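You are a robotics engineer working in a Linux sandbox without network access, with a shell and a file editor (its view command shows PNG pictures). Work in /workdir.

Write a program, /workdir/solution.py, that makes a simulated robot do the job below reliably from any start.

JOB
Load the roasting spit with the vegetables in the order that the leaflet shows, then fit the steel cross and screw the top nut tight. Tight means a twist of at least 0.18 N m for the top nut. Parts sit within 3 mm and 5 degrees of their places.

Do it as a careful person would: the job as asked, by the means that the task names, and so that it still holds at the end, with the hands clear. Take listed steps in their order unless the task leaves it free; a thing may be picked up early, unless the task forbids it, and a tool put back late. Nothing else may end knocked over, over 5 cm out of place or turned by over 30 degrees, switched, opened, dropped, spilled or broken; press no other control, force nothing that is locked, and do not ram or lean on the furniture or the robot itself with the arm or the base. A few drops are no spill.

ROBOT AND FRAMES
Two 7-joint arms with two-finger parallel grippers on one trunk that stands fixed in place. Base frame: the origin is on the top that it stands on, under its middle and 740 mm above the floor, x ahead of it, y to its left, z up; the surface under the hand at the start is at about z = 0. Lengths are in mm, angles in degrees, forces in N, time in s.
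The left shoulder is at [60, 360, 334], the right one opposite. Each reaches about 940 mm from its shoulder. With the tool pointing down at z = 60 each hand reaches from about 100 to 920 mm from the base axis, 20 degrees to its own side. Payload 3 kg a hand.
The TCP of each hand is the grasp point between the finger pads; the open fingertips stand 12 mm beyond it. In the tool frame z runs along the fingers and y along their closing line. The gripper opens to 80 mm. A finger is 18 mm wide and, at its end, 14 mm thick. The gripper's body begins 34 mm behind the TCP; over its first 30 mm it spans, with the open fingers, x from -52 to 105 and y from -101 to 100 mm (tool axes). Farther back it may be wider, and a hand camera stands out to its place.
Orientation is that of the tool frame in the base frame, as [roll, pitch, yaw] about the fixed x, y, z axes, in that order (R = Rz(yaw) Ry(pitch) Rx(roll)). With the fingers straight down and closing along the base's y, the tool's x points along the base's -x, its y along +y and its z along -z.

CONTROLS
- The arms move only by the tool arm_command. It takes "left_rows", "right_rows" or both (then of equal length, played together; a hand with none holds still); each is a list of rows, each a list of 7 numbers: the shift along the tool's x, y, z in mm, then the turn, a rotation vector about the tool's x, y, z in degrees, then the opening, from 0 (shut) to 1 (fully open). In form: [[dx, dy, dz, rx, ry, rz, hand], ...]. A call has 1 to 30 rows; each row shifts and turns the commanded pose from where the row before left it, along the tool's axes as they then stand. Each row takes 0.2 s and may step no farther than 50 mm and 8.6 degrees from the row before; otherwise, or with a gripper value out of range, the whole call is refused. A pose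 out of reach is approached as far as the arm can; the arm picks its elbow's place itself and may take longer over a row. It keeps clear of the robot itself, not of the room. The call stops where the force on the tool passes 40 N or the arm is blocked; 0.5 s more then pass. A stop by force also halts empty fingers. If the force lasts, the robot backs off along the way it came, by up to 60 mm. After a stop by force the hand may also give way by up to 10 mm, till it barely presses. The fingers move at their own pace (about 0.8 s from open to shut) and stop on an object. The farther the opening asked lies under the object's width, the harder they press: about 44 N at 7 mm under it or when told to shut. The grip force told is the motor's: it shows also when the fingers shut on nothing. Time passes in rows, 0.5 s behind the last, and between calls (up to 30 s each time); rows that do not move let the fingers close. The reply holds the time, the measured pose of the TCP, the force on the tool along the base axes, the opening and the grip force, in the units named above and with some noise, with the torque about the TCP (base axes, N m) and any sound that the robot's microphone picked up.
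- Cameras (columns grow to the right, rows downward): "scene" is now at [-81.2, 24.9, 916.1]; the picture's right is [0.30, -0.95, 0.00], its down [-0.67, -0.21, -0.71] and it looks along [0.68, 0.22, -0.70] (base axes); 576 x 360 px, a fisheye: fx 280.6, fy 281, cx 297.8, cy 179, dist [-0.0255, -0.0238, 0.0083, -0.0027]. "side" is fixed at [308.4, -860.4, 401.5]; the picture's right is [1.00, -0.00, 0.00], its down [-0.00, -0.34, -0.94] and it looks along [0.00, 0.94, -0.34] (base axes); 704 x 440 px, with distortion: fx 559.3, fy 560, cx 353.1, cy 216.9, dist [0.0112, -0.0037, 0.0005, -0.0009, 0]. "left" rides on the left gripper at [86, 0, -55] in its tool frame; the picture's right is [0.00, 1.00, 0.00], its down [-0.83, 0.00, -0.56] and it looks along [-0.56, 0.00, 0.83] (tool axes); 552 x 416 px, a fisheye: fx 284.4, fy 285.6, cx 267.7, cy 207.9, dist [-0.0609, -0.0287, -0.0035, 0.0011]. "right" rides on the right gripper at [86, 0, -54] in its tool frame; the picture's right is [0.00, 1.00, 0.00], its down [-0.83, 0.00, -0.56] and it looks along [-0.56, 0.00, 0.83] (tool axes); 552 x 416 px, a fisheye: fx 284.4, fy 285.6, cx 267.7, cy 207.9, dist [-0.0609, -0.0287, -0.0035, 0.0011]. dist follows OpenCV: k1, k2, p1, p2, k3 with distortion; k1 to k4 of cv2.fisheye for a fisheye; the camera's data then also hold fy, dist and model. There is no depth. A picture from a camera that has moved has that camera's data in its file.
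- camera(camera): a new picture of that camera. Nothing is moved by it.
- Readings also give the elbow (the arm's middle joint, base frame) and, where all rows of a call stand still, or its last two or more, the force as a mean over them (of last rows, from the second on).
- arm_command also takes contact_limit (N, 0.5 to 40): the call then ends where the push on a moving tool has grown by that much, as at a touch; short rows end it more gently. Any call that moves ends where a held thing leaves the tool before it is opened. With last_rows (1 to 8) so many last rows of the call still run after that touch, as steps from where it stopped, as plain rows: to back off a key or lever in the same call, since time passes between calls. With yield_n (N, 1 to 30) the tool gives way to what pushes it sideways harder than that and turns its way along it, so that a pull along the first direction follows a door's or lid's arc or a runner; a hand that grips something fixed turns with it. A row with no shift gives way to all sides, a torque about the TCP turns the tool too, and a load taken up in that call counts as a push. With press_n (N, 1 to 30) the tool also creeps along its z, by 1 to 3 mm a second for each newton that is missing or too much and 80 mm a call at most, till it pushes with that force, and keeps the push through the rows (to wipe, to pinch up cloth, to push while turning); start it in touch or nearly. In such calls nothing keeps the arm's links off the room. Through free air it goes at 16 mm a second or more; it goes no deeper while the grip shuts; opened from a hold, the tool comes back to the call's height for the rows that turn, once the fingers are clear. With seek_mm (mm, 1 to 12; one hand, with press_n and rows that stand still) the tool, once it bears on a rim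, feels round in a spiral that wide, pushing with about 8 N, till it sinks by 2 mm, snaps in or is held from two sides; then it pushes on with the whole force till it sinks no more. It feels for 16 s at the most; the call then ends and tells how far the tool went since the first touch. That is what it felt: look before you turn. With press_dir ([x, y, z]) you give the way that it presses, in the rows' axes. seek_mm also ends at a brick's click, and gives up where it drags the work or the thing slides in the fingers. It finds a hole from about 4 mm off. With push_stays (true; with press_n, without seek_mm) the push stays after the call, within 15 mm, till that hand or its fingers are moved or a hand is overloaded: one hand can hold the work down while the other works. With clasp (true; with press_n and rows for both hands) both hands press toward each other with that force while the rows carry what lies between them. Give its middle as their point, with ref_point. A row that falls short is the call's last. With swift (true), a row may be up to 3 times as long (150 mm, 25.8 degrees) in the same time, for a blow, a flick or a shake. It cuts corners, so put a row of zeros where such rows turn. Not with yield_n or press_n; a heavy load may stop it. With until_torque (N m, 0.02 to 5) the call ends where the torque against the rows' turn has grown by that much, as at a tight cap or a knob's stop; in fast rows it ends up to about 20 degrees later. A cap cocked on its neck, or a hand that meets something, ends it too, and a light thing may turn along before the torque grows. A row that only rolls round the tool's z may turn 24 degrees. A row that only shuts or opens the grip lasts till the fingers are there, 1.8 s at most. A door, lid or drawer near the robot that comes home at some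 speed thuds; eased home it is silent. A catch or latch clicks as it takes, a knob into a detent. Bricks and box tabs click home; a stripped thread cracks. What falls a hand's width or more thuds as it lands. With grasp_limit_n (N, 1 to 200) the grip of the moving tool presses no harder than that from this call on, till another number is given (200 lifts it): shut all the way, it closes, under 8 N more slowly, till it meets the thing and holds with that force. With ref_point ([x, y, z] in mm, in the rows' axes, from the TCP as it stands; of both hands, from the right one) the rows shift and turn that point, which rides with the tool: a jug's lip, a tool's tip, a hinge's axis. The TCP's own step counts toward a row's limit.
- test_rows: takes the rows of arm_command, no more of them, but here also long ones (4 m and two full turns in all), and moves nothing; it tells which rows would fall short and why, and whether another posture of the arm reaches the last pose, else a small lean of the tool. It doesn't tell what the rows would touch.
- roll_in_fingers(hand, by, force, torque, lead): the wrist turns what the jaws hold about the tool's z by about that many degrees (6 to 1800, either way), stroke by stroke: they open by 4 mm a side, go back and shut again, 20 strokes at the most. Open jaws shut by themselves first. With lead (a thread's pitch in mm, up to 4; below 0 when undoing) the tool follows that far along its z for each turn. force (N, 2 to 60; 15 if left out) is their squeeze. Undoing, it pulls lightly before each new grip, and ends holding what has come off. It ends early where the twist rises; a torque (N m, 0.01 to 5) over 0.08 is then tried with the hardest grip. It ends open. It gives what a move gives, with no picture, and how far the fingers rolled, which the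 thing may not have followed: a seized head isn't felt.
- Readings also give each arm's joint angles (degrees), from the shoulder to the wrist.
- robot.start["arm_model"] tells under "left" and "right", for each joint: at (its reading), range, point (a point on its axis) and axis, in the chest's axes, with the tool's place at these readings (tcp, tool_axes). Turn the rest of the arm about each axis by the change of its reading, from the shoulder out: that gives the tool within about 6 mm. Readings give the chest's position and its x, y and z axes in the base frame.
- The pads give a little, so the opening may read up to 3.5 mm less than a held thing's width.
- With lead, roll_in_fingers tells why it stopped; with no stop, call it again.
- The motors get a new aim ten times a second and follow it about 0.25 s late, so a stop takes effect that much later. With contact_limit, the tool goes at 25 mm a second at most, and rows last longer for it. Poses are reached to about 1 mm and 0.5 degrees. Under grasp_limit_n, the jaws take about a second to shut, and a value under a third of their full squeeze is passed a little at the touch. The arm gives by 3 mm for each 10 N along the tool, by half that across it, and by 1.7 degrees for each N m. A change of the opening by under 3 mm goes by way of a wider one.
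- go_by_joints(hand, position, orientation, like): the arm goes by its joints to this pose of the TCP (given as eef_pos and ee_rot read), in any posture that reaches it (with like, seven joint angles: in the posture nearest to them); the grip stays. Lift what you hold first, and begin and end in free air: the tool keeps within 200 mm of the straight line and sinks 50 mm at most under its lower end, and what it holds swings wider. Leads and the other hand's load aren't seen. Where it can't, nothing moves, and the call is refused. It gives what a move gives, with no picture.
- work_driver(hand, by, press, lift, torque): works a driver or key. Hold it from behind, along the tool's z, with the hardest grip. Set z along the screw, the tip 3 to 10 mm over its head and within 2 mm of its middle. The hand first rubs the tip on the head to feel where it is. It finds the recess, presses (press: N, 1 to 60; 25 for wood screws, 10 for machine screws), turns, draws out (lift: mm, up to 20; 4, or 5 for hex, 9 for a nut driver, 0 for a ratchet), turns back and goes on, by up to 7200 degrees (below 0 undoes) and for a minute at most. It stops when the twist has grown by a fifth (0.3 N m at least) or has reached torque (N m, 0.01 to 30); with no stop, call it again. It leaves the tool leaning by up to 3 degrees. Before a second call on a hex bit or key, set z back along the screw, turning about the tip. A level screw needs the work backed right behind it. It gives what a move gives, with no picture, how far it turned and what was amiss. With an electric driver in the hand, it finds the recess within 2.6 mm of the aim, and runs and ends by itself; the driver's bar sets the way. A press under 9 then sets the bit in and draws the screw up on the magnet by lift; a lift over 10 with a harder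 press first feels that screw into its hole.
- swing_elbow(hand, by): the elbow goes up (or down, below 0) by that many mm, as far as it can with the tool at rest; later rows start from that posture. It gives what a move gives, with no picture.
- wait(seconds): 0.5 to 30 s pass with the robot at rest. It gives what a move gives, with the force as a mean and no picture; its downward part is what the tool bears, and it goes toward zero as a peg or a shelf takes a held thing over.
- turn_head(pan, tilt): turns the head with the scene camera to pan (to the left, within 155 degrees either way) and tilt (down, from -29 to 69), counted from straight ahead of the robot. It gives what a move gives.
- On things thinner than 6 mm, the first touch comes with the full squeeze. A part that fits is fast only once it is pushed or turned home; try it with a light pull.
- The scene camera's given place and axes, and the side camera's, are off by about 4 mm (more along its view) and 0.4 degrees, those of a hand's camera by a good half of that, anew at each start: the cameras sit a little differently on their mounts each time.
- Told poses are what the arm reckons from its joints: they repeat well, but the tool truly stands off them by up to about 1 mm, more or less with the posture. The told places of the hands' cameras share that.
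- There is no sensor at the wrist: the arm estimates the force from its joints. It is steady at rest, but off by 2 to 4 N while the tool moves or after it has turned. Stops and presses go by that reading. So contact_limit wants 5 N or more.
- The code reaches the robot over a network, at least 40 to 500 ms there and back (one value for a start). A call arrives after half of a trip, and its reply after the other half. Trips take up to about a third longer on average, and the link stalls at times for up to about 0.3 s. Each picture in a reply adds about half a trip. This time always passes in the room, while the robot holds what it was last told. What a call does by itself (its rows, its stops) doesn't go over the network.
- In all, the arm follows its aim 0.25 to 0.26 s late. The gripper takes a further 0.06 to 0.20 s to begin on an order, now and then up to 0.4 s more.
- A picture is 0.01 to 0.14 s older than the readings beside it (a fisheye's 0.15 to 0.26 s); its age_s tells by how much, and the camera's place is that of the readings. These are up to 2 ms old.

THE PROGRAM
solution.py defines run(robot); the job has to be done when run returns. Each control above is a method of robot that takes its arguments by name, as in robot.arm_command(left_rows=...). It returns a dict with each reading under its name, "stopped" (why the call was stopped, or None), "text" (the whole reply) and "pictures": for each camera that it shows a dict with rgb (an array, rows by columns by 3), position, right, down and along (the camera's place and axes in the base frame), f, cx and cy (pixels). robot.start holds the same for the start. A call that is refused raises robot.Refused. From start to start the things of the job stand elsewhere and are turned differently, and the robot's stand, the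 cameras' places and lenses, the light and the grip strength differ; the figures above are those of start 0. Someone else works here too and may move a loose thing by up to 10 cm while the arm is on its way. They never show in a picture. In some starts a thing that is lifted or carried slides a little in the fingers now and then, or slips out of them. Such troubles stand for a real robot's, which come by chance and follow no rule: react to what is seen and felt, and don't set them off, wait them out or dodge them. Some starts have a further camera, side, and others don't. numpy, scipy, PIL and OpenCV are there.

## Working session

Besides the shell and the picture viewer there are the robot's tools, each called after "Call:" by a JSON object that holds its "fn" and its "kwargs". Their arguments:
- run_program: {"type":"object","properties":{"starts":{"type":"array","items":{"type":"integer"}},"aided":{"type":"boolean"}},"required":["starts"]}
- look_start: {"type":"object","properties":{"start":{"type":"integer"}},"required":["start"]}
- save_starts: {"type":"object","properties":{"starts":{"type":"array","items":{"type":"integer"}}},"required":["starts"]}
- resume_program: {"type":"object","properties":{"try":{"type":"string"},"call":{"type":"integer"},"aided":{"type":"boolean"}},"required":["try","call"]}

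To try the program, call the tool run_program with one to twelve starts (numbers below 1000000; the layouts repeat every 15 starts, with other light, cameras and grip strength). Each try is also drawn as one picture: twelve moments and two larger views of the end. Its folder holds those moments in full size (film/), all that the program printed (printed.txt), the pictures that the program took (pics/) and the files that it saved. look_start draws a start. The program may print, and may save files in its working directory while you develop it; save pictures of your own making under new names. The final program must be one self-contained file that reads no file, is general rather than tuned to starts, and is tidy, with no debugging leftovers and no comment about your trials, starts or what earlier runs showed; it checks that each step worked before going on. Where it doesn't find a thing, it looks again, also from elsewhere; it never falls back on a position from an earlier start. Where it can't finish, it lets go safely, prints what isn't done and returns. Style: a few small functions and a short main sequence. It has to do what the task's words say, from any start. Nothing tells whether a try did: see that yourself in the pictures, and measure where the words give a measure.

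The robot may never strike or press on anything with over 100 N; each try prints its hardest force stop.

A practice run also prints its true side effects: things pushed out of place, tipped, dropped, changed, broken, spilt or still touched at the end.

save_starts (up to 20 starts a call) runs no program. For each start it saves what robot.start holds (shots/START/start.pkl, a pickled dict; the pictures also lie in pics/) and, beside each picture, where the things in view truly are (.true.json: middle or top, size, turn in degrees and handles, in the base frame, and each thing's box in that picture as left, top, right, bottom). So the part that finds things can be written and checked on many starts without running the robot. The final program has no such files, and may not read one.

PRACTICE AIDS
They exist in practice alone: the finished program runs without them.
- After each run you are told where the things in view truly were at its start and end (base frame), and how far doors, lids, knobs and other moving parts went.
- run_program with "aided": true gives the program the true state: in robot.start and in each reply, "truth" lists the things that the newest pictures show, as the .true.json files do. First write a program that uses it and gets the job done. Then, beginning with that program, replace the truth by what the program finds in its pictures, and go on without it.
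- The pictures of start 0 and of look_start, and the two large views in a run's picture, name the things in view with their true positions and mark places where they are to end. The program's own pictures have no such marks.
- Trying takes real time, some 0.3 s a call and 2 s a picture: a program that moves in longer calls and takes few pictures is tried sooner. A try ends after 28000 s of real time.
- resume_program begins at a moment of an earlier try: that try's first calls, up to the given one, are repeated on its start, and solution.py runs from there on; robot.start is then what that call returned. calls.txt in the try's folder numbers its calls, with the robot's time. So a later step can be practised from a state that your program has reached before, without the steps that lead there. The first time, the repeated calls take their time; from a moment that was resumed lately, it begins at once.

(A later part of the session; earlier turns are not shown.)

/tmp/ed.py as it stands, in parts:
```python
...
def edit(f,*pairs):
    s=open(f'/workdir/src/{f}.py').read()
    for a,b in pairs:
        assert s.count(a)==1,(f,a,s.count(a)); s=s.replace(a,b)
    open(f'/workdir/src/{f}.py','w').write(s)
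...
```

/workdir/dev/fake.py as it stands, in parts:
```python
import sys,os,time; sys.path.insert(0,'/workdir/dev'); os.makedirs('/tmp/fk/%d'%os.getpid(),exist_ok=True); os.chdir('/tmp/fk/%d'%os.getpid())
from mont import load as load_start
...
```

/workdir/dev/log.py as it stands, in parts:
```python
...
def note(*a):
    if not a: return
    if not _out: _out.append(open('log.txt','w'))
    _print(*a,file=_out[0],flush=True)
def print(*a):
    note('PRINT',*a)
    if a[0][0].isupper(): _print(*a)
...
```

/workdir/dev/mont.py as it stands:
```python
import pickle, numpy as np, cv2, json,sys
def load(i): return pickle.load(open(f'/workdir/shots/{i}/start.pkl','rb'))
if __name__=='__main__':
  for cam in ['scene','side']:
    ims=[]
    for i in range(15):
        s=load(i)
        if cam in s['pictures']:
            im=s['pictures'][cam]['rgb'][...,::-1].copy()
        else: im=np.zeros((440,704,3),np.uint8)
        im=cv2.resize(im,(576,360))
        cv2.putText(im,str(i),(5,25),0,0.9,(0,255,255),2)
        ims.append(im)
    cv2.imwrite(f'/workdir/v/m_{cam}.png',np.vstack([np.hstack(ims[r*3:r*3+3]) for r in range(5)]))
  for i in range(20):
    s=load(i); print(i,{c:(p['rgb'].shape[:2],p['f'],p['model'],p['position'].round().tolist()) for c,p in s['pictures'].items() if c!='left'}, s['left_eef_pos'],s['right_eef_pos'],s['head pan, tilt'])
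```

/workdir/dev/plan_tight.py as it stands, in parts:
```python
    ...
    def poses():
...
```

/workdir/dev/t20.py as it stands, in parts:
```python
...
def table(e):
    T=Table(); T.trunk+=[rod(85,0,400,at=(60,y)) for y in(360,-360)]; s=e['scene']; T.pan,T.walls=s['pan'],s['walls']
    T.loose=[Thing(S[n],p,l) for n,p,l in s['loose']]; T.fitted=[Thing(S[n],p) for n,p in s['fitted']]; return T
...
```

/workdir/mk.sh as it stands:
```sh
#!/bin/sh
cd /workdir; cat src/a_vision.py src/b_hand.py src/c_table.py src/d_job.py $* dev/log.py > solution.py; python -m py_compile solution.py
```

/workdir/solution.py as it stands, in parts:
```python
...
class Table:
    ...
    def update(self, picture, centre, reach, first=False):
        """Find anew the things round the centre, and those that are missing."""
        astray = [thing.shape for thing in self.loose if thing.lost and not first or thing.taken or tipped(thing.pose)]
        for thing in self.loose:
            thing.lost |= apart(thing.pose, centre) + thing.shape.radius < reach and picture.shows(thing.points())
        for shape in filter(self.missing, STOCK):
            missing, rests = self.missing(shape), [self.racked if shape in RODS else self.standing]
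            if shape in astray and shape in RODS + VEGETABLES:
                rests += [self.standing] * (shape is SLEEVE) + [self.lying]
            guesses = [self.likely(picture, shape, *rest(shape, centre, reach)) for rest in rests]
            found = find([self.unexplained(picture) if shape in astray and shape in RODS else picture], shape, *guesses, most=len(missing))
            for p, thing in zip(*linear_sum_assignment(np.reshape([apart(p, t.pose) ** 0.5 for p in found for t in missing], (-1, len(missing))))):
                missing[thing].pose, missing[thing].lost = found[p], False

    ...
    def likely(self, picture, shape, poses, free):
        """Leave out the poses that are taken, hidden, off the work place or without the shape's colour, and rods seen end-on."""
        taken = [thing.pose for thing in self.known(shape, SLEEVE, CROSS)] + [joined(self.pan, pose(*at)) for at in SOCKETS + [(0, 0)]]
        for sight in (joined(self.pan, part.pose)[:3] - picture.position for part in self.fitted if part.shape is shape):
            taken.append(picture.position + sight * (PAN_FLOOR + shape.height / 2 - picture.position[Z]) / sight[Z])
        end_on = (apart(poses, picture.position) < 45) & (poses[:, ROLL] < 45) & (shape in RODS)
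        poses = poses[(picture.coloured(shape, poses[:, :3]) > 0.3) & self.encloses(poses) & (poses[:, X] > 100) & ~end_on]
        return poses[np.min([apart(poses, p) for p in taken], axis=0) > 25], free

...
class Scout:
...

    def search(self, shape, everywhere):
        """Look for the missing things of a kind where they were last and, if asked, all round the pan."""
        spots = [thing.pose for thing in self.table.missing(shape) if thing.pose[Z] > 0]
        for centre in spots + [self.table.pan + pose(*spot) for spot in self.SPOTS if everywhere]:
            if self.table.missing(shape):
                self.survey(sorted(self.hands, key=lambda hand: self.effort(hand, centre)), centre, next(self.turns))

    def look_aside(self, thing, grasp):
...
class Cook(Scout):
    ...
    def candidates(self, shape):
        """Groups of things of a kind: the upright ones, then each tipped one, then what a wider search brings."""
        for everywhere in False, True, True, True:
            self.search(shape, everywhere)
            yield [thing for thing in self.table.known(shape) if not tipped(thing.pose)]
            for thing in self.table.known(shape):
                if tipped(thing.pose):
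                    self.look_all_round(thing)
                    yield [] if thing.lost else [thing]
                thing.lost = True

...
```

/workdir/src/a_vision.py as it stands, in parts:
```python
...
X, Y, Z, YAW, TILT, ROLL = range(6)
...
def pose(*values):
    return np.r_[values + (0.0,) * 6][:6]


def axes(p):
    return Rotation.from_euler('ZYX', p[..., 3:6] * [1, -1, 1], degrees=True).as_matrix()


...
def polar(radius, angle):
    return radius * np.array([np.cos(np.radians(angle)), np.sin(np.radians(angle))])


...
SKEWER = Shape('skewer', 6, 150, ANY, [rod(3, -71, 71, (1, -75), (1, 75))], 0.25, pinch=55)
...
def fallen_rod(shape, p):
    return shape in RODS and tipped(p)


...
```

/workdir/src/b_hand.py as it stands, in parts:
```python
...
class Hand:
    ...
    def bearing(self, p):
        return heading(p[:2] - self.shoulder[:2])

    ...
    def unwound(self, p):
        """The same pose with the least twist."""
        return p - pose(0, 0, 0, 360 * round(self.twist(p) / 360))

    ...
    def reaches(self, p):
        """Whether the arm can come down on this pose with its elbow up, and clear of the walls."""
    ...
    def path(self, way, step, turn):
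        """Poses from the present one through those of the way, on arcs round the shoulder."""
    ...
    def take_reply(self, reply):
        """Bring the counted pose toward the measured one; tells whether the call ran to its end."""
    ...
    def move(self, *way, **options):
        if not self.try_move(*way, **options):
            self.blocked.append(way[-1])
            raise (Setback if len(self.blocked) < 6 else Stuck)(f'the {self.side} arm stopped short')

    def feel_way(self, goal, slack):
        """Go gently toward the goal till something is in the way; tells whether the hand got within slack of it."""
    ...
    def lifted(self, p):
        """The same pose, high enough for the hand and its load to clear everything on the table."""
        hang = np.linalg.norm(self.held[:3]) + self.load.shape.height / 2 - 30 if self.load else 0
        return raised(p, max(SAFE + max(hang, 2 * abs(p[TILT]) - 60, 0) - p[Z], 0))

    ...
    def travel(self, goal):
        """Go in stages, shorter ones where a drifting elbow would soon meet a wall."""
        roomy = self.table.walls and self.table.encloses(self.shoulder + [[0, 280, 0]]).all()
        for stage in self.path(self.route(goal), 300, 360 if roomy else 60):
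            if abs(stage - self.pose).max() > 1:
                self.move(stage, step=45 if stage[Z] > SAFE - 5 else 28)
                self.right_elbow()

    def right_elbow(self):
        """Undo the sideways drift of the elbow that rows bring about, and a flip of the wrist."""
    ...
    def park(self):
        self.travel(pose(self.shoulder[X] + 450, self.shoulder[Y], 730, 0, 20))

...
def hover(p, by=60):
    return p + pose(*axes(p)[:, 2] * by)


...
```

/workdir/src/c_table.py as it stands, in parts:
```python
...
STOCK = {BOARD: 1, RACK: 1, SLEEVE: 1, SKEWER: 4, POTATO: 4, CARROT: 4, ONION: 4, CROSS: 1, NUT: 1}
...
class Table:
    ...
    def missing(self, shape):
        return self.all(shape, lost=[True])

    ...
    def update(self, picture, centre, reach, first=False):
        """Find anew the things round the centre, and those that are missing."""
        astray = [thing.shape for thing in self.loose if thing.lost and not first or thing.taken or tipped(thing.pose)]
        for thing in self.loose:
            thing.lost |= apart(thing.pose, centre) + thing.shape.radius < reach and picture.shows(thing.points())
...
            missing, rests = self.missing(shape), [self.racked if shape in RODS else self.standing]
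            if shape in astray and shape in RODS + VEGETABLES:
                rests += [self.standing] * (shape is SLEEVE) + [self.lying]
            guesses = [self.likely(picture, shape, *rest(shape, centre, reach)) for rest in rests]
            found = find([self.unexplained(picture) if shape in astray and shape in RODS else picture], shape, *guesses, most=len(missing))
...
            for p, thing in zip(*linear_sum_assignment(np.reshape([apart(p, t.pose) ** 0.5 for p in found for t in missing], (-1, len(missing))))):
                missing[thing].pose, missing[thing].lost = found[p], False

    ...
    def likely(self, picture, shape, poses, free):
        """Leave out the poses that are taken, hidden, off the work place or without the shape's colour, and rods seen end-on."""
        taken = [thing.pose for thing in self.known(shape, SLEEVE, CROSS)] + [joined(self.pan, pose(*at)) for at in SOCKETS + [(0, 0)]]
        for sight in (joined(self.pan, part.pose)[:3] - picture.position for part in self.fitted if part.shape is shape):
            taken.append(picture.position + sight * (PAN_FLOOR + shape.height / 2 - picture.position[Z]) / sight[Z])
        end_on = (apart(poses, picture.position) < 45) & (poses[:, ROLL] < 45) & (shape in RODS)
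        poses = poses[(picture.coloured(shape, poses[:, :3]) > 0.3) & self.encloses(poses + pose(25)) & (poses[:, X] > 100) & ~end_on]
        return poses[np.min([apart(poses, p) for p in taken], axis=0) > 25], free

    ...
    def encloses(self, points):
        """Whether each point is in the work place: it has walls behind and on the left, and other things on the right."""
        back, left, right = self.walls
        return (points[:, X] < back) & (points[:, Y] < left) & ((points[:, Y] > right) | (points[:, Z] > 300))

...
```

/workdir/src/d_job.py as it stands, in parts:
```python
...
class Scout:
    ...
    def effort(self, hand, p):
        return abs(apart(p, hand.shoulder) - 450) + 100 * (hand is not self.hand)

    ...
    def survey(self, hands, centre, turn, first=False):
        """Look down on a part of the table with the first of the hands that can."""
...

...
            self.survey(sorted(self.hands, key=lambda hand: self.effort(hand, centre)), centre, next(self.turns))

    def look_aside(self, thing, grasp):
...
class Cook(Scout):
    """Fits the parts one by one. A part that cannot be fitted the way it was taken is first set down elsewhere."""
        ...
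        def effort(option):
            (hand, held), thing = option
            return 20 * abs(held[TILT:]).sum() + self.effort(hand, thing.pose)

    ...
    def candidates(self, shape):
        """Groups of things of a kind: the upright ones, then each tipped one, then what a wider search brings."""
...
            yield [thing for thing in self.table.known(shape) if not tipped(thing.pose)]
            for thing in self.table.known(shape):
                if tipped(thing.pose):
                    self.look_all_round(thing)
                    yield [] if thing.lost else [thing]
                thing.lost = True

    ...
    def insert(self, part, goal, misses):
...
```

Call:
{"fn": "run_program", "kwargs": {"starts": [85], "aided": true}}

```text
start 85: the program ran to its end; ended at 64 s after 40 calls; force stops 0; side effects: none; picture: runs/034_start85/film.png
truly, at the start (base frame, mm): spit pan middle [299.0, -22.0, 88.0], turned -105.0 degrees; post sleeve middle [394.0, -362.0, 101.0], turned -97.0 degrees; skewer middle [415.0, -198.0, 81.0], turned -97.0 degrees; new potato middle [266.0, 193.0, 27.0], turned -80.0 degrees; carrot chunk middle [339.0, 203.0, 22.0], turned -80.0 degrees; red onion middle [413.0, 213.0, 25.0], turned -80.0 degrees; skewer middle [410.0, -237.0, 81.0], turned -97.0 degrees; red onion middle [394.0, 287.0, 25.0], turned 0.0 degrees; carrot chunk middle [320.0, 277.0, 22.0], turned 0.0 degrees; new potato middle [247.0, 267.0, 27.0], turned 0.0 degrees; skewer middle [405.0, -277.0, 81.0], turned -97.0 degrees; new potato middle [239.0, 343.0, 27.0], turned 80.0 degrees; carrot chunk middle [313.0, 353.0, 22.0], turned 80.0 degrees; red onion middle [386.0, 363.0, 25.0], turned 80.0 degrees; skewer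 middle [401.0, -317.0, 81.0], turned -97.0 degrees; red onion middle [367.0, 437.0, 25.0], turned 160.0 degrees
truly, at the end (base frame, mm): spit pan middle [299.0, -22.0, 88.0], turned -105.0 degrees; post sleeve middle [394.0, -362.0, 101.0], turned -97.0 degrees; skewer middle [415.0, -198.0, 81.0], turned -97.0 degrees; new potato middle [266.0, 193.0, 27.0], turned -80.0 degrees; carrot chunk middle [339.0, 203.0, 22.0], turned -80.0 degrees; red onion middle [413.0, 213.0, 25.0], turned -80.0 degrees; skewer middle [410.0, -237.0, 81.0], turned -97.0 degrees; red onion middle [394.0, 287.0, 25.0], turned 0.0 degrees; carrot chunk middle [320.0, 277.0, 22.0], turned 0.0 degrees; new potato middle [247.0, 267.0, 27.0], turned 0.0 degrees; skewer middle [405.0, -277.0, 81.0], turned -97.0 degrees; new potato middle [239.0, 343.0, 27.0], turned 80.0 degrees; carrot chunk middle [313.0, 353.0, 22.0], turned 80.0 degrees; red onion middle [386.0, 363.0, 25.0], turned 80.0 degrees; skewer middle [401.0, -317.0, 81.0], turned -97.0 degrees; red onion middle [367.0, 437.0, 25.0], turned 160.0 degrees
```

```bash
cd /workdir; cat /tmp/q1.txt; echo; cut -c1-330 runs/034_start85/log.txt | sed 's/ F \[.*\] Mz.* q / q /'
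```

```text
      fit skewer 1 [ 433.5 -258.7   81.   -86.3    1.7   -1. ] 0.79 True
      fit skewer 1 [ 434.4 -299.6   80.9  -86.3    2.2   -2.2] 0.63 True
      fit skewer 1 [ 437.9 -338.2   80.9  -86.3    2.7   -2.4] 0.5 True
      fit skewer 1 [ 428.  -216.9   80.9  -86.3    0.4    0.6] 0.35 True
R skewer 1 [ 387.3 -144.2    3.    75.     0.    90. ] 0.72
R skewer 1 [ 434.  -319.9   37.     2.5    0.    90. ] 0.54
R skewer 1 [ 302.6 -204.9    3.    45.     0.    90. ] 0.54
R skewer 1 [ 329.4 -128.7    3.    75.     0.    90. ] 0.53
R skewer 1 [ 517.3 -127.9    3.     0.     0.    90. ] 0.44
R skewer 1 [ 436.1 -156.8    3.    72.5    0.    90. ] 0.44
R skewer 1 [ 444.  -416.     3.     7.5    0.    90. ] 0.42
126 => [(array([ 434., -259.,   81.,  -86.,    2.,   -1.]), False), (array([ 434., -300.,   81.,  -86.,    2.,   -2.]), False), (array([ 438., -338.,   81.,  -86.,    3.,   -2.]), False), (array([ 387., -144.,    3.,   75.,    0.,   90.]), False)]
      fit skewer 1 [ 439.2 -334.2   81.   -86.3   -0.4   -1.2] 0.82 True
      fit skewer 1 [ 436.6 -294.3   81.   -86.3   -0.3   -0.5] 0.8 True
      fit skewer 1 [ 434.5 -253.6   80.9  -86.3   -1.1   -0.2] 0.68 True
R skewer 1 [ 514.8 -351.7    3.    55.     0.    90. ] 0.72
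R skewer 1 [ 391.3 -143.6    3.    75.     0.    90. ] 0.68
R skewer 1 [ 512.4 -290.2    3.    62.5    0.    90. ] 0.57
R skewer 1 [ 464.3 -362.5   37.    45.     0.    90. ] 0.57
R skewer 1 [ 457.  -308.7   37.    55.     0.    90. ] 0.49
R skewer 1 [ 509.3 -152.2    3.     5.     0.    90. ] 0.45
R skewer 1 [ 441.4 -158.1    3.    72.5    0.    90. ] 0.38
131 => [(array([ 434., -254.,   81.,  -86.,   -1.,   -0.]), False), (array([ 437., -294.,   81.,  -86.,   -0.,   -0.]), False), (array([ 439., -334.,   81.,  -86.,   -0.,   -1.]), False), (array([ 515., -352.,    3.,   55.,    0.,   90.]), False)]
      fit skewer 1 [ 440.4 -334.2   80.9  -86.2   -0.1   -0.4] 0.79 True
      fit skewer 1 [ 436.4 -293.4   81.   -86.2   -0.9   -0.9] 0.8 True
R skewer 1 [ 517.1 -388.4    3.    55.     0.    90. ] 0.76
R skewer 1 [ 525.5 -329.9    3.    67.5    0.    90. ] 0.67
R skewer 1 [ 466.6 -353.7   37.    52.5    0.    90. ] 0.53
R skewer 1 [ 458.9 -302.3   37.    67.5    0.    90. ] 0.43
R skewer 1 [ 513.3 -191.9    3.     5.     0.    90. ] 0.34
R skewer 1 [ 377.6 -370.     3.    37.5    0.    90. ] 0.34
161 => [(array([ 436., -293.,   81.,  -86.,   -1.,   -1.]), False), (array([ 440., -334.,   81.,  -86.,   -0.,   -0.]), False), (array([ 517., -388.,    3.,   55.,    0.,   90.]), False)]
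      fit skewer 1 [ 438.4 -334.2   80.9  -86.2   -0.8   -1.7] 0.79 True
R skewer 1 [ 502.6 -385.1    3.    52.5    0.    90. ] 0.68
R skewer 1 [ 456.3 -347.    37.    52.5    0.    90. ] 0.43
R skewer 1 [ 491.3 -271.5    3.     2.5    0.    90. ] 0.34
R skewer 1 [ 499.3 -221.3    3.    -7.5    0.    90. ] 0.29
R skewer 1 [ 397.4 -371.3    3.    17.5    0.    90. ] 0.27
192 => [(array([ 438., -334.,   81.,  -86.,   -1.,   -2.]), False), (array([ 503., -385.,    3.,   52.,    0.,   90.]), False)]
      fit skewer 1 [ 428.5 -249.9   81.   -86.4   -0.8   -1.5] 0.38 True
R skewer 1 [ 735.7 -303.8    3.     2.5    0.    90. ] 0.71
R skewer 1 [ 735.9 -399.9    3.     2.5    0.    90. ] 0.7
R skewer 1 [ 736.  -512.4    3.     5.     0.    90. ] 0.65
R skewer 1 [ 734.7 -452.2    3.     5.     0.    90. ] 0.63
246 => [(array([ 736., -304.,    3.,    2.,    0.,   90.]), False)]
      fit skewer 1 [ 439.7 -377.    80.9  -86.4    2.6   -2.4] 0.37 True
      fit skewer 1 [ 422.4 -248.6   80.9  -86.4    0.3    0.1] 0.36 True
      fit skewer 1 [ 424.3 -261.5   80.9  -86.4    0.9   -2. ] 0.31 True
R skewer 1 [ 477.5 -308.1    3.     5.     0.    90. ] 0.81
R skewer 1 [ 708.2 -379.4    3.    50.     0.    90. ] 0.74
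R skewer 1 [ 654.3 -332.2    3.    47.5    0.    90. ] 0.65
R skewer 1 [ 736.  -562.4    3.    -2.5    0.    90. ] 0.6
275 => [(array([ 477., -308.,    3.,    5.,    0.,   90.]), False)]
R skewer 1 [ 735.5 -362.4    3.    -5.     0.    90. ] 0.64
R skewer 1 [ 735.7 -415.2    3.    -7.5    0.    90. ] 0.61
R skewer 1 [ 735.9 -306.3    3.    -7.5    0.    90. ] 0.57
R skewer 1 [ 520.2 -107.     3.     2.5    0.    90. ] 0.56
309 => [(array([ 736., -362.,    3.,   -5.,    0.,   90.]), False)]
      fit skewer 1 [ 428.5 -249.9   81.   -86.4   -0.8   -1.6] 0.38 True
R skewer 1 [ 387.4 -144.8    3.    75.     0.    90. ] 0.72
R skewer 1 [ 329.5 -129.3    3.    75.     0.    90. ] 0.55
R skewer 1 [509.  -73.7   3.    2.5   0.   90. ] 0.5
R skewer 1 [ 301.1 -209.1    3.   -45.     0.    90. ] 0.5
0 => [(array([ 387., -145.,    3.,   75.,    0.,   90.]), False)]
  drag right [ 343. -137.   18.   75.    0.    0.] [ 58. -16.] room 5.1
awkdrag
   #1 2s/2 arm_ l  [403.9, 438.3, 541.4] [179.9, 10.0, 180.0] q [-15, -42, 0, 128, 3, 84, -14]
   #2 4s/5 arm_ l  [509.7, 359.8, 730.3] [-180.0, 19.9, 179.9] q [-12, -18, 8, 83, 4, 95, -3]
   #3 6s/7 arm_ r  [573.9, -95.6, 476.6] [179.9, 6.6, 179.9] q [29, -1, -1, 100, -3, 75, 29]
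   #4 7s/10 arm_ r  [555.9, -240.3, 602.8] [-179.9, 13.3, 179.9] q [23, -14, -6, 97, -5, 84, 16]
   #5 9s/12 arm_ r  [509.1, -360.4, 729.6] [179.7, 20.0, 179.9] q [18, -19, -13, 84, -6, 95, 4]
   #6 10s/13 go_b r {'hand': 'right', 'position': [509.1, -360.4, 729.6], 'orientation': [179.7, 20.0, 179.9], 'like': [5.599999999999994, np.float64(-18.228034331375845), 0, 83.5, -5.8, 94.7, 4.1]} [509.1, -360.3, 729.3] [179.8, 19.9, 179.9] q [5, -18, -4, 84, -1, 94, 1]
   #7 12s/16 arm_ l  [401.2, 408.0, 485.4] [179.8, -4.8, 157.8] q [-10, -36, 3, 129, -1, 91, -30]
   #8 14s/20 arm_ l  [313.9, 432.8, 240.0] [180.0, -30.0, 135.8] q [-8, -32, 6, 163, -20, 71, -37]
   #9 16s/21 arm_ l  [355.2, 302.4, 240.1] [-179.8, -30.0, 107.9] q [6, -26, 18, 158, -17, 67, -42]
   #10 17s/23 go_b l {'hand': 'left', 'position': [355.2, 302.4, 240.1], 'orientation': [-179.8, -30.0, 107.9], 'like': [23.69999999999999, np.float64(-24.265657298925674), 0, 157.6, -16.6, 67.3, -42.1]} [355.2, 302.0, 240.3] [-179.8, -29.9, 108.1] q [21, -24, 3, 157, -22, 69, -37]
   #11 19s/25 arm_ l  [329.3, 149.4, 240.0] [-180.0, -30.0, 79.8] q [34, -18, 15, 151, -21, 66, -41]
   #12 20s/28 go_b l {'hand': 'left', 'position': [329.3, 149.4, 240.0], 'orientation': [-180.0, -30.0, 79.8], 'like': [49.099999999999994, np.float64(-17.10485660398753), 0, 151.1, -20.6, 66.5, -40.7]} [329.3, 149.9, 240.0] [180.0, -29.9, 79.9] q [44, -17, 5, 151, -23, 68, -38]
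VIEW [428, 141, 145, -125, 15, 0]
   #13 22s/30 arm_ l  [427.4, 139.7, 225.4] [-179.8, 14.9, 54.8] q [54, -11, -28, 147, 14, 46, -108]
   #14 23s/32 go_b l {'hand': 'left', 'position': [427.4, 139.7, 225.4], 'orientation': [-179.8, 14.9, 54.8], 'like': [26.5, np.float64(-9.633045367966758), 0, 147.0, 13.5, 45.9, -107.9]} [427.4, 139.8, 225.8] [-179.8, 14.8, 54.9] q [33, -10, -6, 147, 19, 47, -112]
   #15 25s/33 arm_ l  [427.0, 140.6, 144.5] [-179.8, 14.9, 54.9] q [34, 1, -6, 149, 27, 35, -120]
VIEW [385, 133, 145, -35, 15, 0]
   #16 26s/36 arm_ l  [427.7, 140.3, 225.5] [-179.8, 14.8, 54.9] q [32, -10, -6, 147, 19, 47, -112]
   #17 28s/39 arm_ l  [405.6, 136.2, 225.2] [179.9, 15.0, 100.0] q [29, -17, 2, 158, 23, 32, -68]
   #18 30s/41 arm_ l  [385.1, 132.9, 225.3] [180.0, 14.7, 144.9] q [17, -23, 22, 164, 18, 24, -13]
   #19 31s/44 go_b l {'hand': 'left', 'position': [385.1, 132.9, 225.3], 'orientation': [180.0, 14.7, 144.9], 'like': [38.5, np.float64(-21.120478793191957), 0, 163.7, 18.5, 23.8, -13.1]} [385.1, 132.7, 225.2] [180.0, 14.7, 144.8] q [28, -22, 9, 164, 8, 23, -6]
   #20 33s/46 arm_ l  [384.4, 133.2, 145.1] [180.0, 14.7, 144.8] q [27, -6, 10, 166, 7, 5, -5]
VIEW [408, -23, 215, -5, 0, 0]
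   #21 34s/48 arm_ l  [384.2, 132.8, 225.0] [180.0, 14.8, 144.8] q [28, -22, 9, 164, 8, 23, -6]
   #22 36s/51 arm_ l  [407.9, -23.8, 225.0] [179.8, 0.0, 175.1] q [23, 4, 25, 132, -2, 45, 45]
   #23 37s/55 go_b l {'hand': 'left', 'position': [407.9, -23.8, 225.0], 'orientation': [179.8, 0.0, 175.1], 'like': [47.900000000000006, np.float64(3.2600476764401027), 0, 131.6, -2.4, 45.3, 44.6]} [407.8, -23.4, 225.3] [179.9, 0.0, 175.0] q [35, 3, 13, 132, -1, 45, 44]
   #24 38s/56 arm_ l  [407.9, -23.4, 215.0] [179.8, 0.0, 175.0] q [35, 4, 13, 132, -2, 44, 44]
VIEW [461, -14, 145, -155, 0, 0]
   #25 39s/58 arm_ l  [408.0, -23.5, 224.7] [179.9, 0.0, 175.0] q [35, 3, 13, 132, -1, 45, 44]
   #26 40s/59 go_b l {'hand': 'left', 'position': [408.0, -23.5, 224.7], 'orientation': [179.9, 0.0, 175.0], 'like': [47.80000000000001, np.float64(3.217992869208359), 0, 131.7, -1.2, 45.2, 43.7]} [408.0, -23.5, 224.7] [179.9, 0.0, 175.0] q [35, 3, 13, 132, -1, 45, 44]
   #27 42s/62 arm_ l  [425.2, -20.7, 224.5] [179.8, -0.2, 125.0] q [32, 5, 14, 130, -2, 46, -7]
   #28 43s/64 go_b l {'hand': 'left', 'position': [425.2, -20.7, 224.5], 'orientation': [179.8, -0.2, 125.0], 'like': [46.30000000000001, np.float64(4.748177083893661), 0, 129.7, -2.1, 45.7, -7.2]} [425.1, -20.8, 224.7] [179.8, -0.2, 125.1] q [41, 5, 5, 130, -1, 46, -8]
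   #29 45s/68 arm_ l  [442.8, -17.4, 224.6] [-179.9, -0.4, 75.0] q [37, 6, 8, 128, -2, 46, -59]
   #30 47s/71 arm_ l  [460.8, -14.2, 224.3] [-179.9, -0.1, 24.9] q [38, 8, 5, 126, -1, 47, -111]
   #31 49s/74 arm_ l  [461.1, -14.1, 144.5] [-179.9, -0.1, 25.0] q [38, 16, 5, 128, -3, 36, -110]
VIEW [382, 131, 85, 7, 25, -17]
   #32 50s/76 arm_ l  [460.7, -14.1, 224.9] [-179.9, -0.2, 25.0] q [37, 8, 6, 126, -2, 47, -111]
   #33 52s/79 arm_ l  [434.0, 41.2, 225.0] [-174.5, 8.4, 78.9] q [34, 0, 4, 136, 14, 46, -73]
   #34 55s/82 arm_ l  [407.8, 89.6, 225.3] [-168.5, 16.4, 133.1] q [32, -13, 4, 154, 33, 28, -40]
   #35 57s/86 arm_ l  [382.1, 131.0, 224.1] [-162.8, 24.9, -173.0] q [20, -22, 29, 170, 42, 1, 11]
   #36 58s/87 go_b l {'hand': 'left', 'position': [382.1, 131.0, 224.1], 'orientation': [-162.8, 24.9, -173.0], 'like': [48.5, np.float64(-19.19111629296061), 0, 170.4, 42.1, 0.7, 10.6]} [382.3, 131.0, 224.2] [-162.8, 24.9, -173.1] q [21, -22, 27, 171, 39, 0, 13]
   #37 61s/91 arm_ l  [382.3, 130.8, 84.4] [-163.0, 25.0, -173.0] q [-52, -42, 111, 154, 132, 26, -54]
HELD [ 0.4  0.  -5.5  0.  64.6  0. ] [array([329.2, -76.8, 133. , -75. , -64.6,   0. ]), array([330.4, -76.4, 133. , -60. , -64.6,   0. ]), array([328. , -77. , 133. , -90. , -64.6,   0. ]), array([331.4, -75.6, 133. , -45. , -64.6,   0. ]), array([332.1, -74.6, 133. , -30. , -64.6,   0. ])]
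   #38 62s/94 arm_ l  [382.1, 130.7, 224.9] [-162.9, 25.0, -172.9] q [-9, -34, 62, 165, 80, 16, -16]
   #39 64s/96 go_b l {'hand': 'left', 'position': [382.1, 130.7, 224.9], 'orientation': [-162.9, 25.0, -172.9], 'like': [53.19999999999999, np.float64(-15.572208531774763), 0, 164.7, 79.5, 16.3, -15.5]} [382.2, 130.5, 225.1] [-163.0, 25.0, -173.0] q [17, -22, 33, 170, 47, 2, 7]
   #40 test_rows left every row is in reach
INSERT [329.2 -76.8 133.  -75.  -64.6   0. ]
```

```bash
cd /workdir; cat > dev/probe85.py <<'E'


def run(robot):
    cook = Cook(robot); T = cook.table; h = cook.hand
    for hand in cook.hands:
        hand.park()
    T.pan = pose(270, 177, 0, 9); T.walls = 736, 630, -722
    def turned(p):
        q = complex(p[0] - 60, p[1] - 360) * np.exp(1j * np.radians(25))
        return pose(60 + q.real, 360 + q.imag, p[2], p[3] + 25, p[4], p[5])
    orig = robot.r.go_by_joints
    state = []
    def gbj(**k):
        try:
            return orig(**k)
        except robot.Refused as e:
            note('REFUSED', np.round(k['like']), e); state.append(1); raise
    robot.r.go_by_joints = gbj
    for depth, r in (-60, 0), (-60, -15), (-60, 15):
        g = pose(382 + r, 131 - 0.7 * r, 77, 7, 25, -17)
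        note('CASE', r, h.reaches(hover(g, depth)))
        try:
            h.travel(turned([461, -14, 240, -100, 0, 0]))
            h.opening = 30
            h.travel(turned(g))
            h.move(hover(turned(g), -20))
            h.feel_way(hover(turned(g), depth), 7)
            h.move(h.lifted(h.pose))
            state.clear()
            h.right_elbow()
            if state:
                b = h.bearing(h.pose)
                for goal in [h.unwound(pose(*h.shoulder[:2] + polar(rr, b), z, h.pose[YAW])) for rr, z in ((450, 330), (520, 450))]:
                    with contextlib.suppress(robot.Refused):
                        h.take_reply(robot.go_by_joints(hand='left', position=goal[:3].tolist(), orientation=Rotation.from_matrix(axes(goal) @ h.DOWN).as_euler('xyz', degrees=True).tolist(), like=[b, -10, 0, 130, 0, 60, goal[YAW] - b]))
                        break
        except Setback as e:
            print('Setback', e)
E
./mk.sh dev/probe85.py; cat > dev/q3.py <<'E'
import pickle,glob,numpy as np
for f in sorted(glob.glob('/workdir/runs/0[123]*/log.pkl')):
    if int(f.split('/')[-2][:3])<17: continue
    L=pickle.load(open(f,'rb')); ep=None
    for n,name,kw,r in L:
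        if name not in('arm_command','go_by_joints'): continue
        h=kw.get('hand') or ('left' if 'left_rows' in kw else 'right'); q=np.round(r[h+'_joint angles']).astype(int); z=r[h+'_eef_pos'][2]
        bad=abs(q[4])>120 or abs(q[2])>70 or q[5]<-3
        if bad and ep is None: ep=[n,h[0],q.tolist(),round(z),0]
        if ep and h[0]==ep[1]:
            ep[4]+=1
            if not bad: print(f.split('/')[-2],*ep,name[:4]); ep=None
    if ep: print(f.split('/')[-2],*ep,'NEVER')
E
python - <<'E'
import sys
sys.path.insert(0,'/workdir/dev'); from ed import *
edit('c_table',("for shape in filter(self.missing, STOCK):","for shape in filter(self.missing, [*STOCK, SKEWER]):    # upright skewers first: their edges can pass for lying ones"),
("""most=len(missing))
""","""most=len(missing))
            found = [p for p in found if not fallen_rod(shape, p)] or found
"""),
("& self.encloses(poses) & (poses[:, X] > 100)","& self.encloses(poses + pose(25)) & (poses[:, X] > 100)"))
edit('d_job',('''    def search(self, shape, everywhere):
        """Look for the missing things of a kind where they were last and, if asked, all round the pan."""
        spots = [thing.pose for thing in self.table.missing(shape) if thing.pose[Z] > 0]
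        for centre in spots + [self.table.pan + pose(*spot) for spot in self.SPOTS if everywhere]:
            if self.table.missing(shape):
                self.survey(sorted(self.hands, key=lambda hand: self.effort(hand, centre)), centre, next(self.turns))
''','''    def search(self, shape, spots):
        """Look at one spot after the other while things of a kind are missing."""
        while self.table.missing(shape) and (centre := next(spots, None)) is not None:
            self.survey(sorted(self.hands, key=lambda hand: self.effort(hand, centre)), centre, next(self.turns))
'''),
('''        for everywhere in False, True, True, True:
            self.search(shape, everywhere)
''','''        tour = (self.table.pan + pose(*spot) for spot in itertools.cycle(self.SPOTS))
        for last_places, further in (True, 0), (True, 3), (False, 5), (False, 5), (False, 5), (False, 5), (False, 5):
            last = [thing.pose for thing in self.table.missing(shape) if last_places and thing.pose[Z] > 0]
            self.search(shape, itertools.chain(last, itertools.islice(tour, further)))
'''))
E
cd dev; nohup python q3.py > /tmp/q3.txt 2>&1 &
```

```text
(no output)
```

Call:
{"fn": "run_program", "kwargs": {"starts": [84], "aided": true}}

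```text
start 84: the program ran to its end; ended at 86 s after 43 calls; force stops 0; side effects: none; picture: runs/035_start84/film.png
truly, at the start (base frame, mm): spit pan middle [270.0, 177.0, 88.0], turned -81.0 degrees; post sleeve middle [395.0, -168.0, 101.0], turned -94.0 degrees; skewer middle [407.0, -3.0, 81.0], turned -94.0 degrees; new potato middle [205.0, 362.0, 27.0], turned -86.0 degrees; carrot chunk middle [279.0, 365.0, 22.0], turned -86.0 degrees; red onion middle [353.0, 368.0, 25.0], turned -86.0 degrees; skewer middle [405.0, -43.0, 81.0], turned -94.0 degrees; red onion middle [341.0, 443.0, 25.0], turned -6.0 degrees; carrot chunk middle [267.0, 440.0, 22.0], turned -6.0 degrees; new potato middle [193.0, 438.0, 27.0], turned -6.0 degrees; skewer middle [402.0, -83.0, 81.0], turned -94.0 degrees; new potato middle [193.0, 514.0, 27.0], turned 74.0 degrees; carrot chunk middle [267.0, 517.0, 22.0], turned 74.0 degrees; red onion middle [341.0, 519.0, 25.0], turned 74.0 degrees; skewer middle [399.0, -123.0, 81.0], turned -94.0 degrees; red onion middle [329.0, 595.0, 25.0], turned 154.0 degrees
truly, at the end (base frame, mm): spit pan middle [270.0, 177.0, 88.0], turned -81.0 degrees; post sleeve middle [395.0, -168.0, 101.0], turned -94.0 degrees; skewer middle [407.0, -3.0, 81.0], turned -94.0 degrees; new potato middle [205.0, 362.0, 27.0], turned -86.0 degrees; carrot chunk middle [279.0, 365.0, 22.0], turned -86.0 degrees; red onion middle [353.0, 368.0, 25.0], turned -86.0 degrees; skewer middle [405.0, -43.0, 81.0], turned -94.0 degrees; red onion middle [341.0, 443.0, 25.0], turned -6.0 degrees; carrot chunk middle [267.0, 440.0, 22.0], turned -6.0 degrees; new potato middle [193.0, 438.0, 27.0], turned -6.0 degrees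; skewer middle [402.0, -83.0, 81.0], turned -94.0 degrees; new potato middle [193.0, 514.0, 27.0], turned 74.0 degrees; carrot chunk middle [267.0, 517.0, 22.0], turned 74.0 degrees; red onion middle [341.0, 519.0, 25.0], turned 74.0 degrees; skewer middle [399.0, -123.0, 81.0], turned -94.0 degrees; red onion middle [329.0, 595.0, 25.0], turned 154.0 degrees
```

```bash
cd /workdir; cat /tmp/q3.txt | tail -40; echo; d=$(ls -d runs/*_start84 | tail -1); tail -n +7 $d/log.txt | sed "s/ F \[.*\] Mz.* q / q /; s/{.*}//" | cut -c1-260; python - <<'E'
import sys; sys.path.insert(0,'/workdir/dev')
from mont import load
m=load(0)['arm_model']['left']; print(m['range'])
E
```

```text
024_start67 598 l [-64, -41, 74, 146, 27, 67, 119] 224 3 arm_
024_start68 208 l [73, 22, -118, 150, -1, 40, 89] 225 14 go_b
024_start68 367 l [64, -15, -126, 169, 17, -18, -38] 83 5 arm_
024_start71 761 r [103, -3, -35, 164, 68, -4, -64] 134 3 arm_
025_start0 198 l [-28, 28, 76, 132, -2, 29, -67] 225 3 go_b
025_start0 229 l [153, 22, -84, 141, -4, 18, 59] 225 2 arm_
025_start0 318 l [-22, 41, 72, 118, -17, 45, -72] 226 3 go_b
025_start0 523 r [-6, -24, 77, 170, -11, -20, 44] 196 8 NEVER
025_start7 89 r [73, 29, -5, 112, -122, 24, -38] 147 3 arm_
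025_start7 107 l [35, -9, 12, 166, -135, 44, -18] 166 6 arm_
025_start7 171 l [9, -44, 73, 162, 31, 27, 44] 226 2 arm_
025_start7 234 r [26, -24, 21, 157, -121, 23, -35] 292 7 arm_
025_start7 253 r [37, 3, 31, 125, -141, 18, -34] 326 7 arm_
025_start8 80 r [60, 21, 11, 117, -132, 24, -39] 211 6 arm_
025_start8 99 l [36, -5, 14, 162, -135, 45, -19] 164 7 arm_
025_start8 177 l [24, 6, 21, 154, -123, 50, -25] 138 4 arm_
026_start8 103 r [62, 28, 9, 114, -130, 22, -40] 146 4 arm_
026_start8 121 l [37, -5, 13, 162, -136, 45, -18] 165 7 arm_
026_start8 205 l [22, 7, 23, 155, -126, 55, -22] 138 4 arm_
026_start9 164 r [-23, -8, 73, 145, -27, 45, 119] 194 6 arm_
026_start9 217 r [93, -16, -23, 146, -132, 25, -44] 327 7 arm_
027_start77 555 l [74, 39, 6, 126, 8, -4, -18] 19 3 arm_
027_start78 102 r [-63, -41, 94, 136, 164, -33, 95] 264 8 NEVER
027_start80 593 r [5, 15, 41, 158, 39, -10, -174] 83 5 arm_
027_start80 600 r [-42, -39, 91, 130, 47, 60, 10] 225 3 go_b
027_start80 745 r [83, 24, -34, 137, 126, 9, -98] 86 5 arm_
027_start83 102 r [34, 18, 8, 150, 23, -4, 33] 79 4 arm_
027_start83 116 r [71, 12, 0, 118, -126, 21, -44] 292 8 arm_
027_start83 253 l [-137, -59, 108, 145, 65, 41, 53] 86 6 arm_
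027_start83 267 l [-77, -66, 78, 145, 46, 79, 97] 225 2 arm_
027_start83 421 l [-30, 14, -21, 151, 121, 8, -124] 65 4 arm_
030_start9 57 r [-32, -48, 90, 137, 13, 45, 82] 241 3 go_b
030_start9 60 r [-35, -9, 95, 135, -37, 53, 118] 241 2 arm_
030_start9 64 r [-36, -10, 95, 135, -37, 53, 118] 241 2 arm_
030_start9 67 r [-45, -26, 105, 138, -20, 40, 110] 187 7 arm_
032_start11 327 r [128, -35, -90, 160, 43, -2, -104] 146 3 arm_
032_start3 317 r [124, -35, -86, 163, 42, 2, -108] 148 3 arm_
032_start4 299 r [-68, -61, 73, 134, 78, 143, 22] 330 3 arm_
032_start7 397 l [-8, 18, 9, 165, 29, -4, -82] 15 3 arm_
034_start85 37 l [-52, -42, 111, 154, 132, 26, -54] 84 2 arm_

   #7 12s/20 arm_ r  [557.4, -238.1, 598.2] [179.9, 13.3, -180.0] q [23, -14, -6, 98, -5, 83, 16]
   #8 14s/23 arm_ r  [510.4, -360.0, 729.8] [180.0, 19.8, -179.9] q [18, -18, -13, 83, -6, 95, 4]
   #9 15s/25 go_b r  [510.2, -359.7, 729.8] [-179.9, 19.8, -179.9] q [5, -18, -4, 83, -2, 95, 1]
CASE 0 True
   #10 17s/27 arm_ l  [549.9, 281.3, 484.3] [-179.8, 9.9, 142.3] q [2, -17, 4, 117, 7, 72, -33]
   #11 19s/31 arm_ l  [579.9, 189.3, 239.5] [-179.9, 0.1, 104.9] q [9, 6, 9, 125, -1, 49, -56]
   #12 22s/35 arm_ l  [510.1, 245.3, 232.0] [-171.5, 12.4, 158.4] q [6, -9, 7, 149, 22, 31, -28]
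   #13 24s/39 arm_ l  [448.2, 288.8, 225.4] [-162.9, 25.1, -148.2] q [-3, -22, 26, 171, 35, 0, 16]
   #14 25s/41 go_b l  [448.2, 288.7, 225.3] [-163.0, 25.1, -148.3] q [-3, -22, 26, 171, 35, 0, 16]
   #15 28s/46 arm_ l  [449.1, 288.7, 77.6] [-163.0, 25.1, -148.2] q [-76, -47, 111, 155, 132, 29, -52]
   #16 29s/47 arm_ l  [459.0, 288.5, 59.8] [-163.0, 25.1, -148.3] q [-80, -50, 115, 152, 135, 31, -52]
   #17 33s/52 arm_ l  [479.1, 285.9, 25.0] [-163.0, 25.1, -148.3] q [-86, -57, 121, 147, 138, 34, -52]
   #18 35s/54 arm_ l  [478.6, 286.7, 225.3] [-163.0, 25.1, -148.3] q [-47, -35, 72, 159, 83, 21, -19]
   #19 36s/57 arm_ l  [478.3, 286.6, 324.9] [-163.0, 25.1, -148.3] q [-41, -52, 55, 157, 63, 41, -4]
   #20 38s/59 go_b l  [478.1, 286.6, 325.1] [-163.1, 24.9, -148.3] q [-20, -38, 36, 160, 38, 26, 12]
CASE -15 True
   #21 40s/62 arm_ l  [527.7, 243.3, 282.4] [-171.6, 12.6, 158.1] q [-14, -13, 25, 143, 25, 41, -29]
   #22 42s/66 go_b l  [527.6, 243.4, 282.5] [-171.6, 12.6, 158.2] q [6, -12, 6, 143, 19, 39, -24]
   #23 44s/69 arm_ l  [581.2, 190.5, 239.6] [179.8, -0.1, 104.8] q [9, 6, 9, 125, -2, 48, -56]
   #24 46s/73 arm_ l  [500.4, 248.3, 232.9] [-171.6, 12.5, 158.4] q [7, -11, 6, 151, 22, 31, -28]
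   #25 49s/77 arm_ l  [430.5, 291.9, 225.2] [-163.1, 25.1, -148.0] q [-3, -26, 27, 174, 40, 2, 14]
   #26 50s/78 go_b l  [430.5, 291.8, 225.2] [-163.1, 25.1, -148.1] q [-3, -26, 27, 174, 40, 2, 14]
   #27 53s/82 arm_ l  [430.6, 291.8, 77.4] [-163.1, 25.1, -148.0] q [-75, -43, 111, 157, 136, 26, -56]
   #28 54s/84 arm_ l  [440.3, 291.5, 60.0] [-163.2, 25.1, -148.0] q [-79, -47, 115, 155, 138, 29, -56]
   #29 58s/89 arm_ l  [460.8, 290.2, 24.5] [-163.2, 25.1, -148.0] q [-86, -54, 122, 149, 141, 32, -56]
   #30 60s/93 arm_ l  [460.8, 289.7, 225.1] [-163.2, 25.0, -148.0] q [-40, -35, 67, 162, 81, 19, -17]
   #31 61s/96 go_b l  [460.8, 290.2, 225.2] [-163.4, 25.0, -148.0] q [-11, -20, 34, 168, 44, 2, 8]
CASE 15 True
   #32 64s/100 arm_ l  [518.2, 245.5, 232.2] [-171.4, 12.5, 158.4] q [-6, -8, 18, 147, 25, 32, -30]
   #33 65s/102 go_b l  [518.1, 245.4, 232.3] [-171.4, 12.6, 158.4] q [6, -8, 7, 147, 22, 32, -28]
   #34 67s/106 arm_ l  [581.5, 189.9, 239.9] [-180.0, -0.1, 104.9] q [9, 7, 10, 125, -2, 49, -56]
   #35 70s/110 arm_ l  [521.5, 242.8, 232.5] [-171.5, 12.5, 158.3] q [6, -8, 7, 147, 22, 32, -27]
   #36 72s/115 arm_ l  [466.6, 285.2, 224.1] [-162.8, 24.9, -147.9] q [-6, -18, 26, 168, 31, -1, 18]
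   #37 73s/116 go_b l  [466.7, 285.2, 224.0] [-162.9, 24.9, -148.0] q [-5, -18, 24, 169, 25, -1, 22]
   #38 77s/121 arm_ l  [466.6, 284.8, 76.8] [-162.8, 24.9, -148.0] q [-80, -46, 113, 152, 131, 28, -51]
   #39 78s/123 arm_ l  [476.7, 284.1, 58.7] [-162.9, 24.9, -148.0] q [-84, -50, 116, 149, 133, 30, -52]
   #40 82s/127 arm_ l  [496.6, 282.7, 24.4] [-162.9, 24.9, -148.0] q [-89, -57, 122, 144, 136, 33, -51]
   #41 84s/130 arm_ l  [496.1, 283.0, 224.5] [-162.9, 24.9, -148.0] q [-52, -33, 75, 156, 82, 20, -19]
   #42 85s/133 arm_ l  [495.7, 282.9, 325.1] [-162.9, 24.9, -148.0] q [-44, -49, 57, 154, 63, 40, -4]
   #43 86s/135 go_b l  [496.0, 282.8, 325.2] [-163.0, 24.7, -148.0] q [-22, -34, 37, 158, 36, 24, 14]
[[-164.0, 164.0], [-99.0, 99.0], [-164.0, 164.0], [6.0, 174.0], [-164.0, 164.0], [-33.0, 179.0], [-209.0, 119.0]]
```

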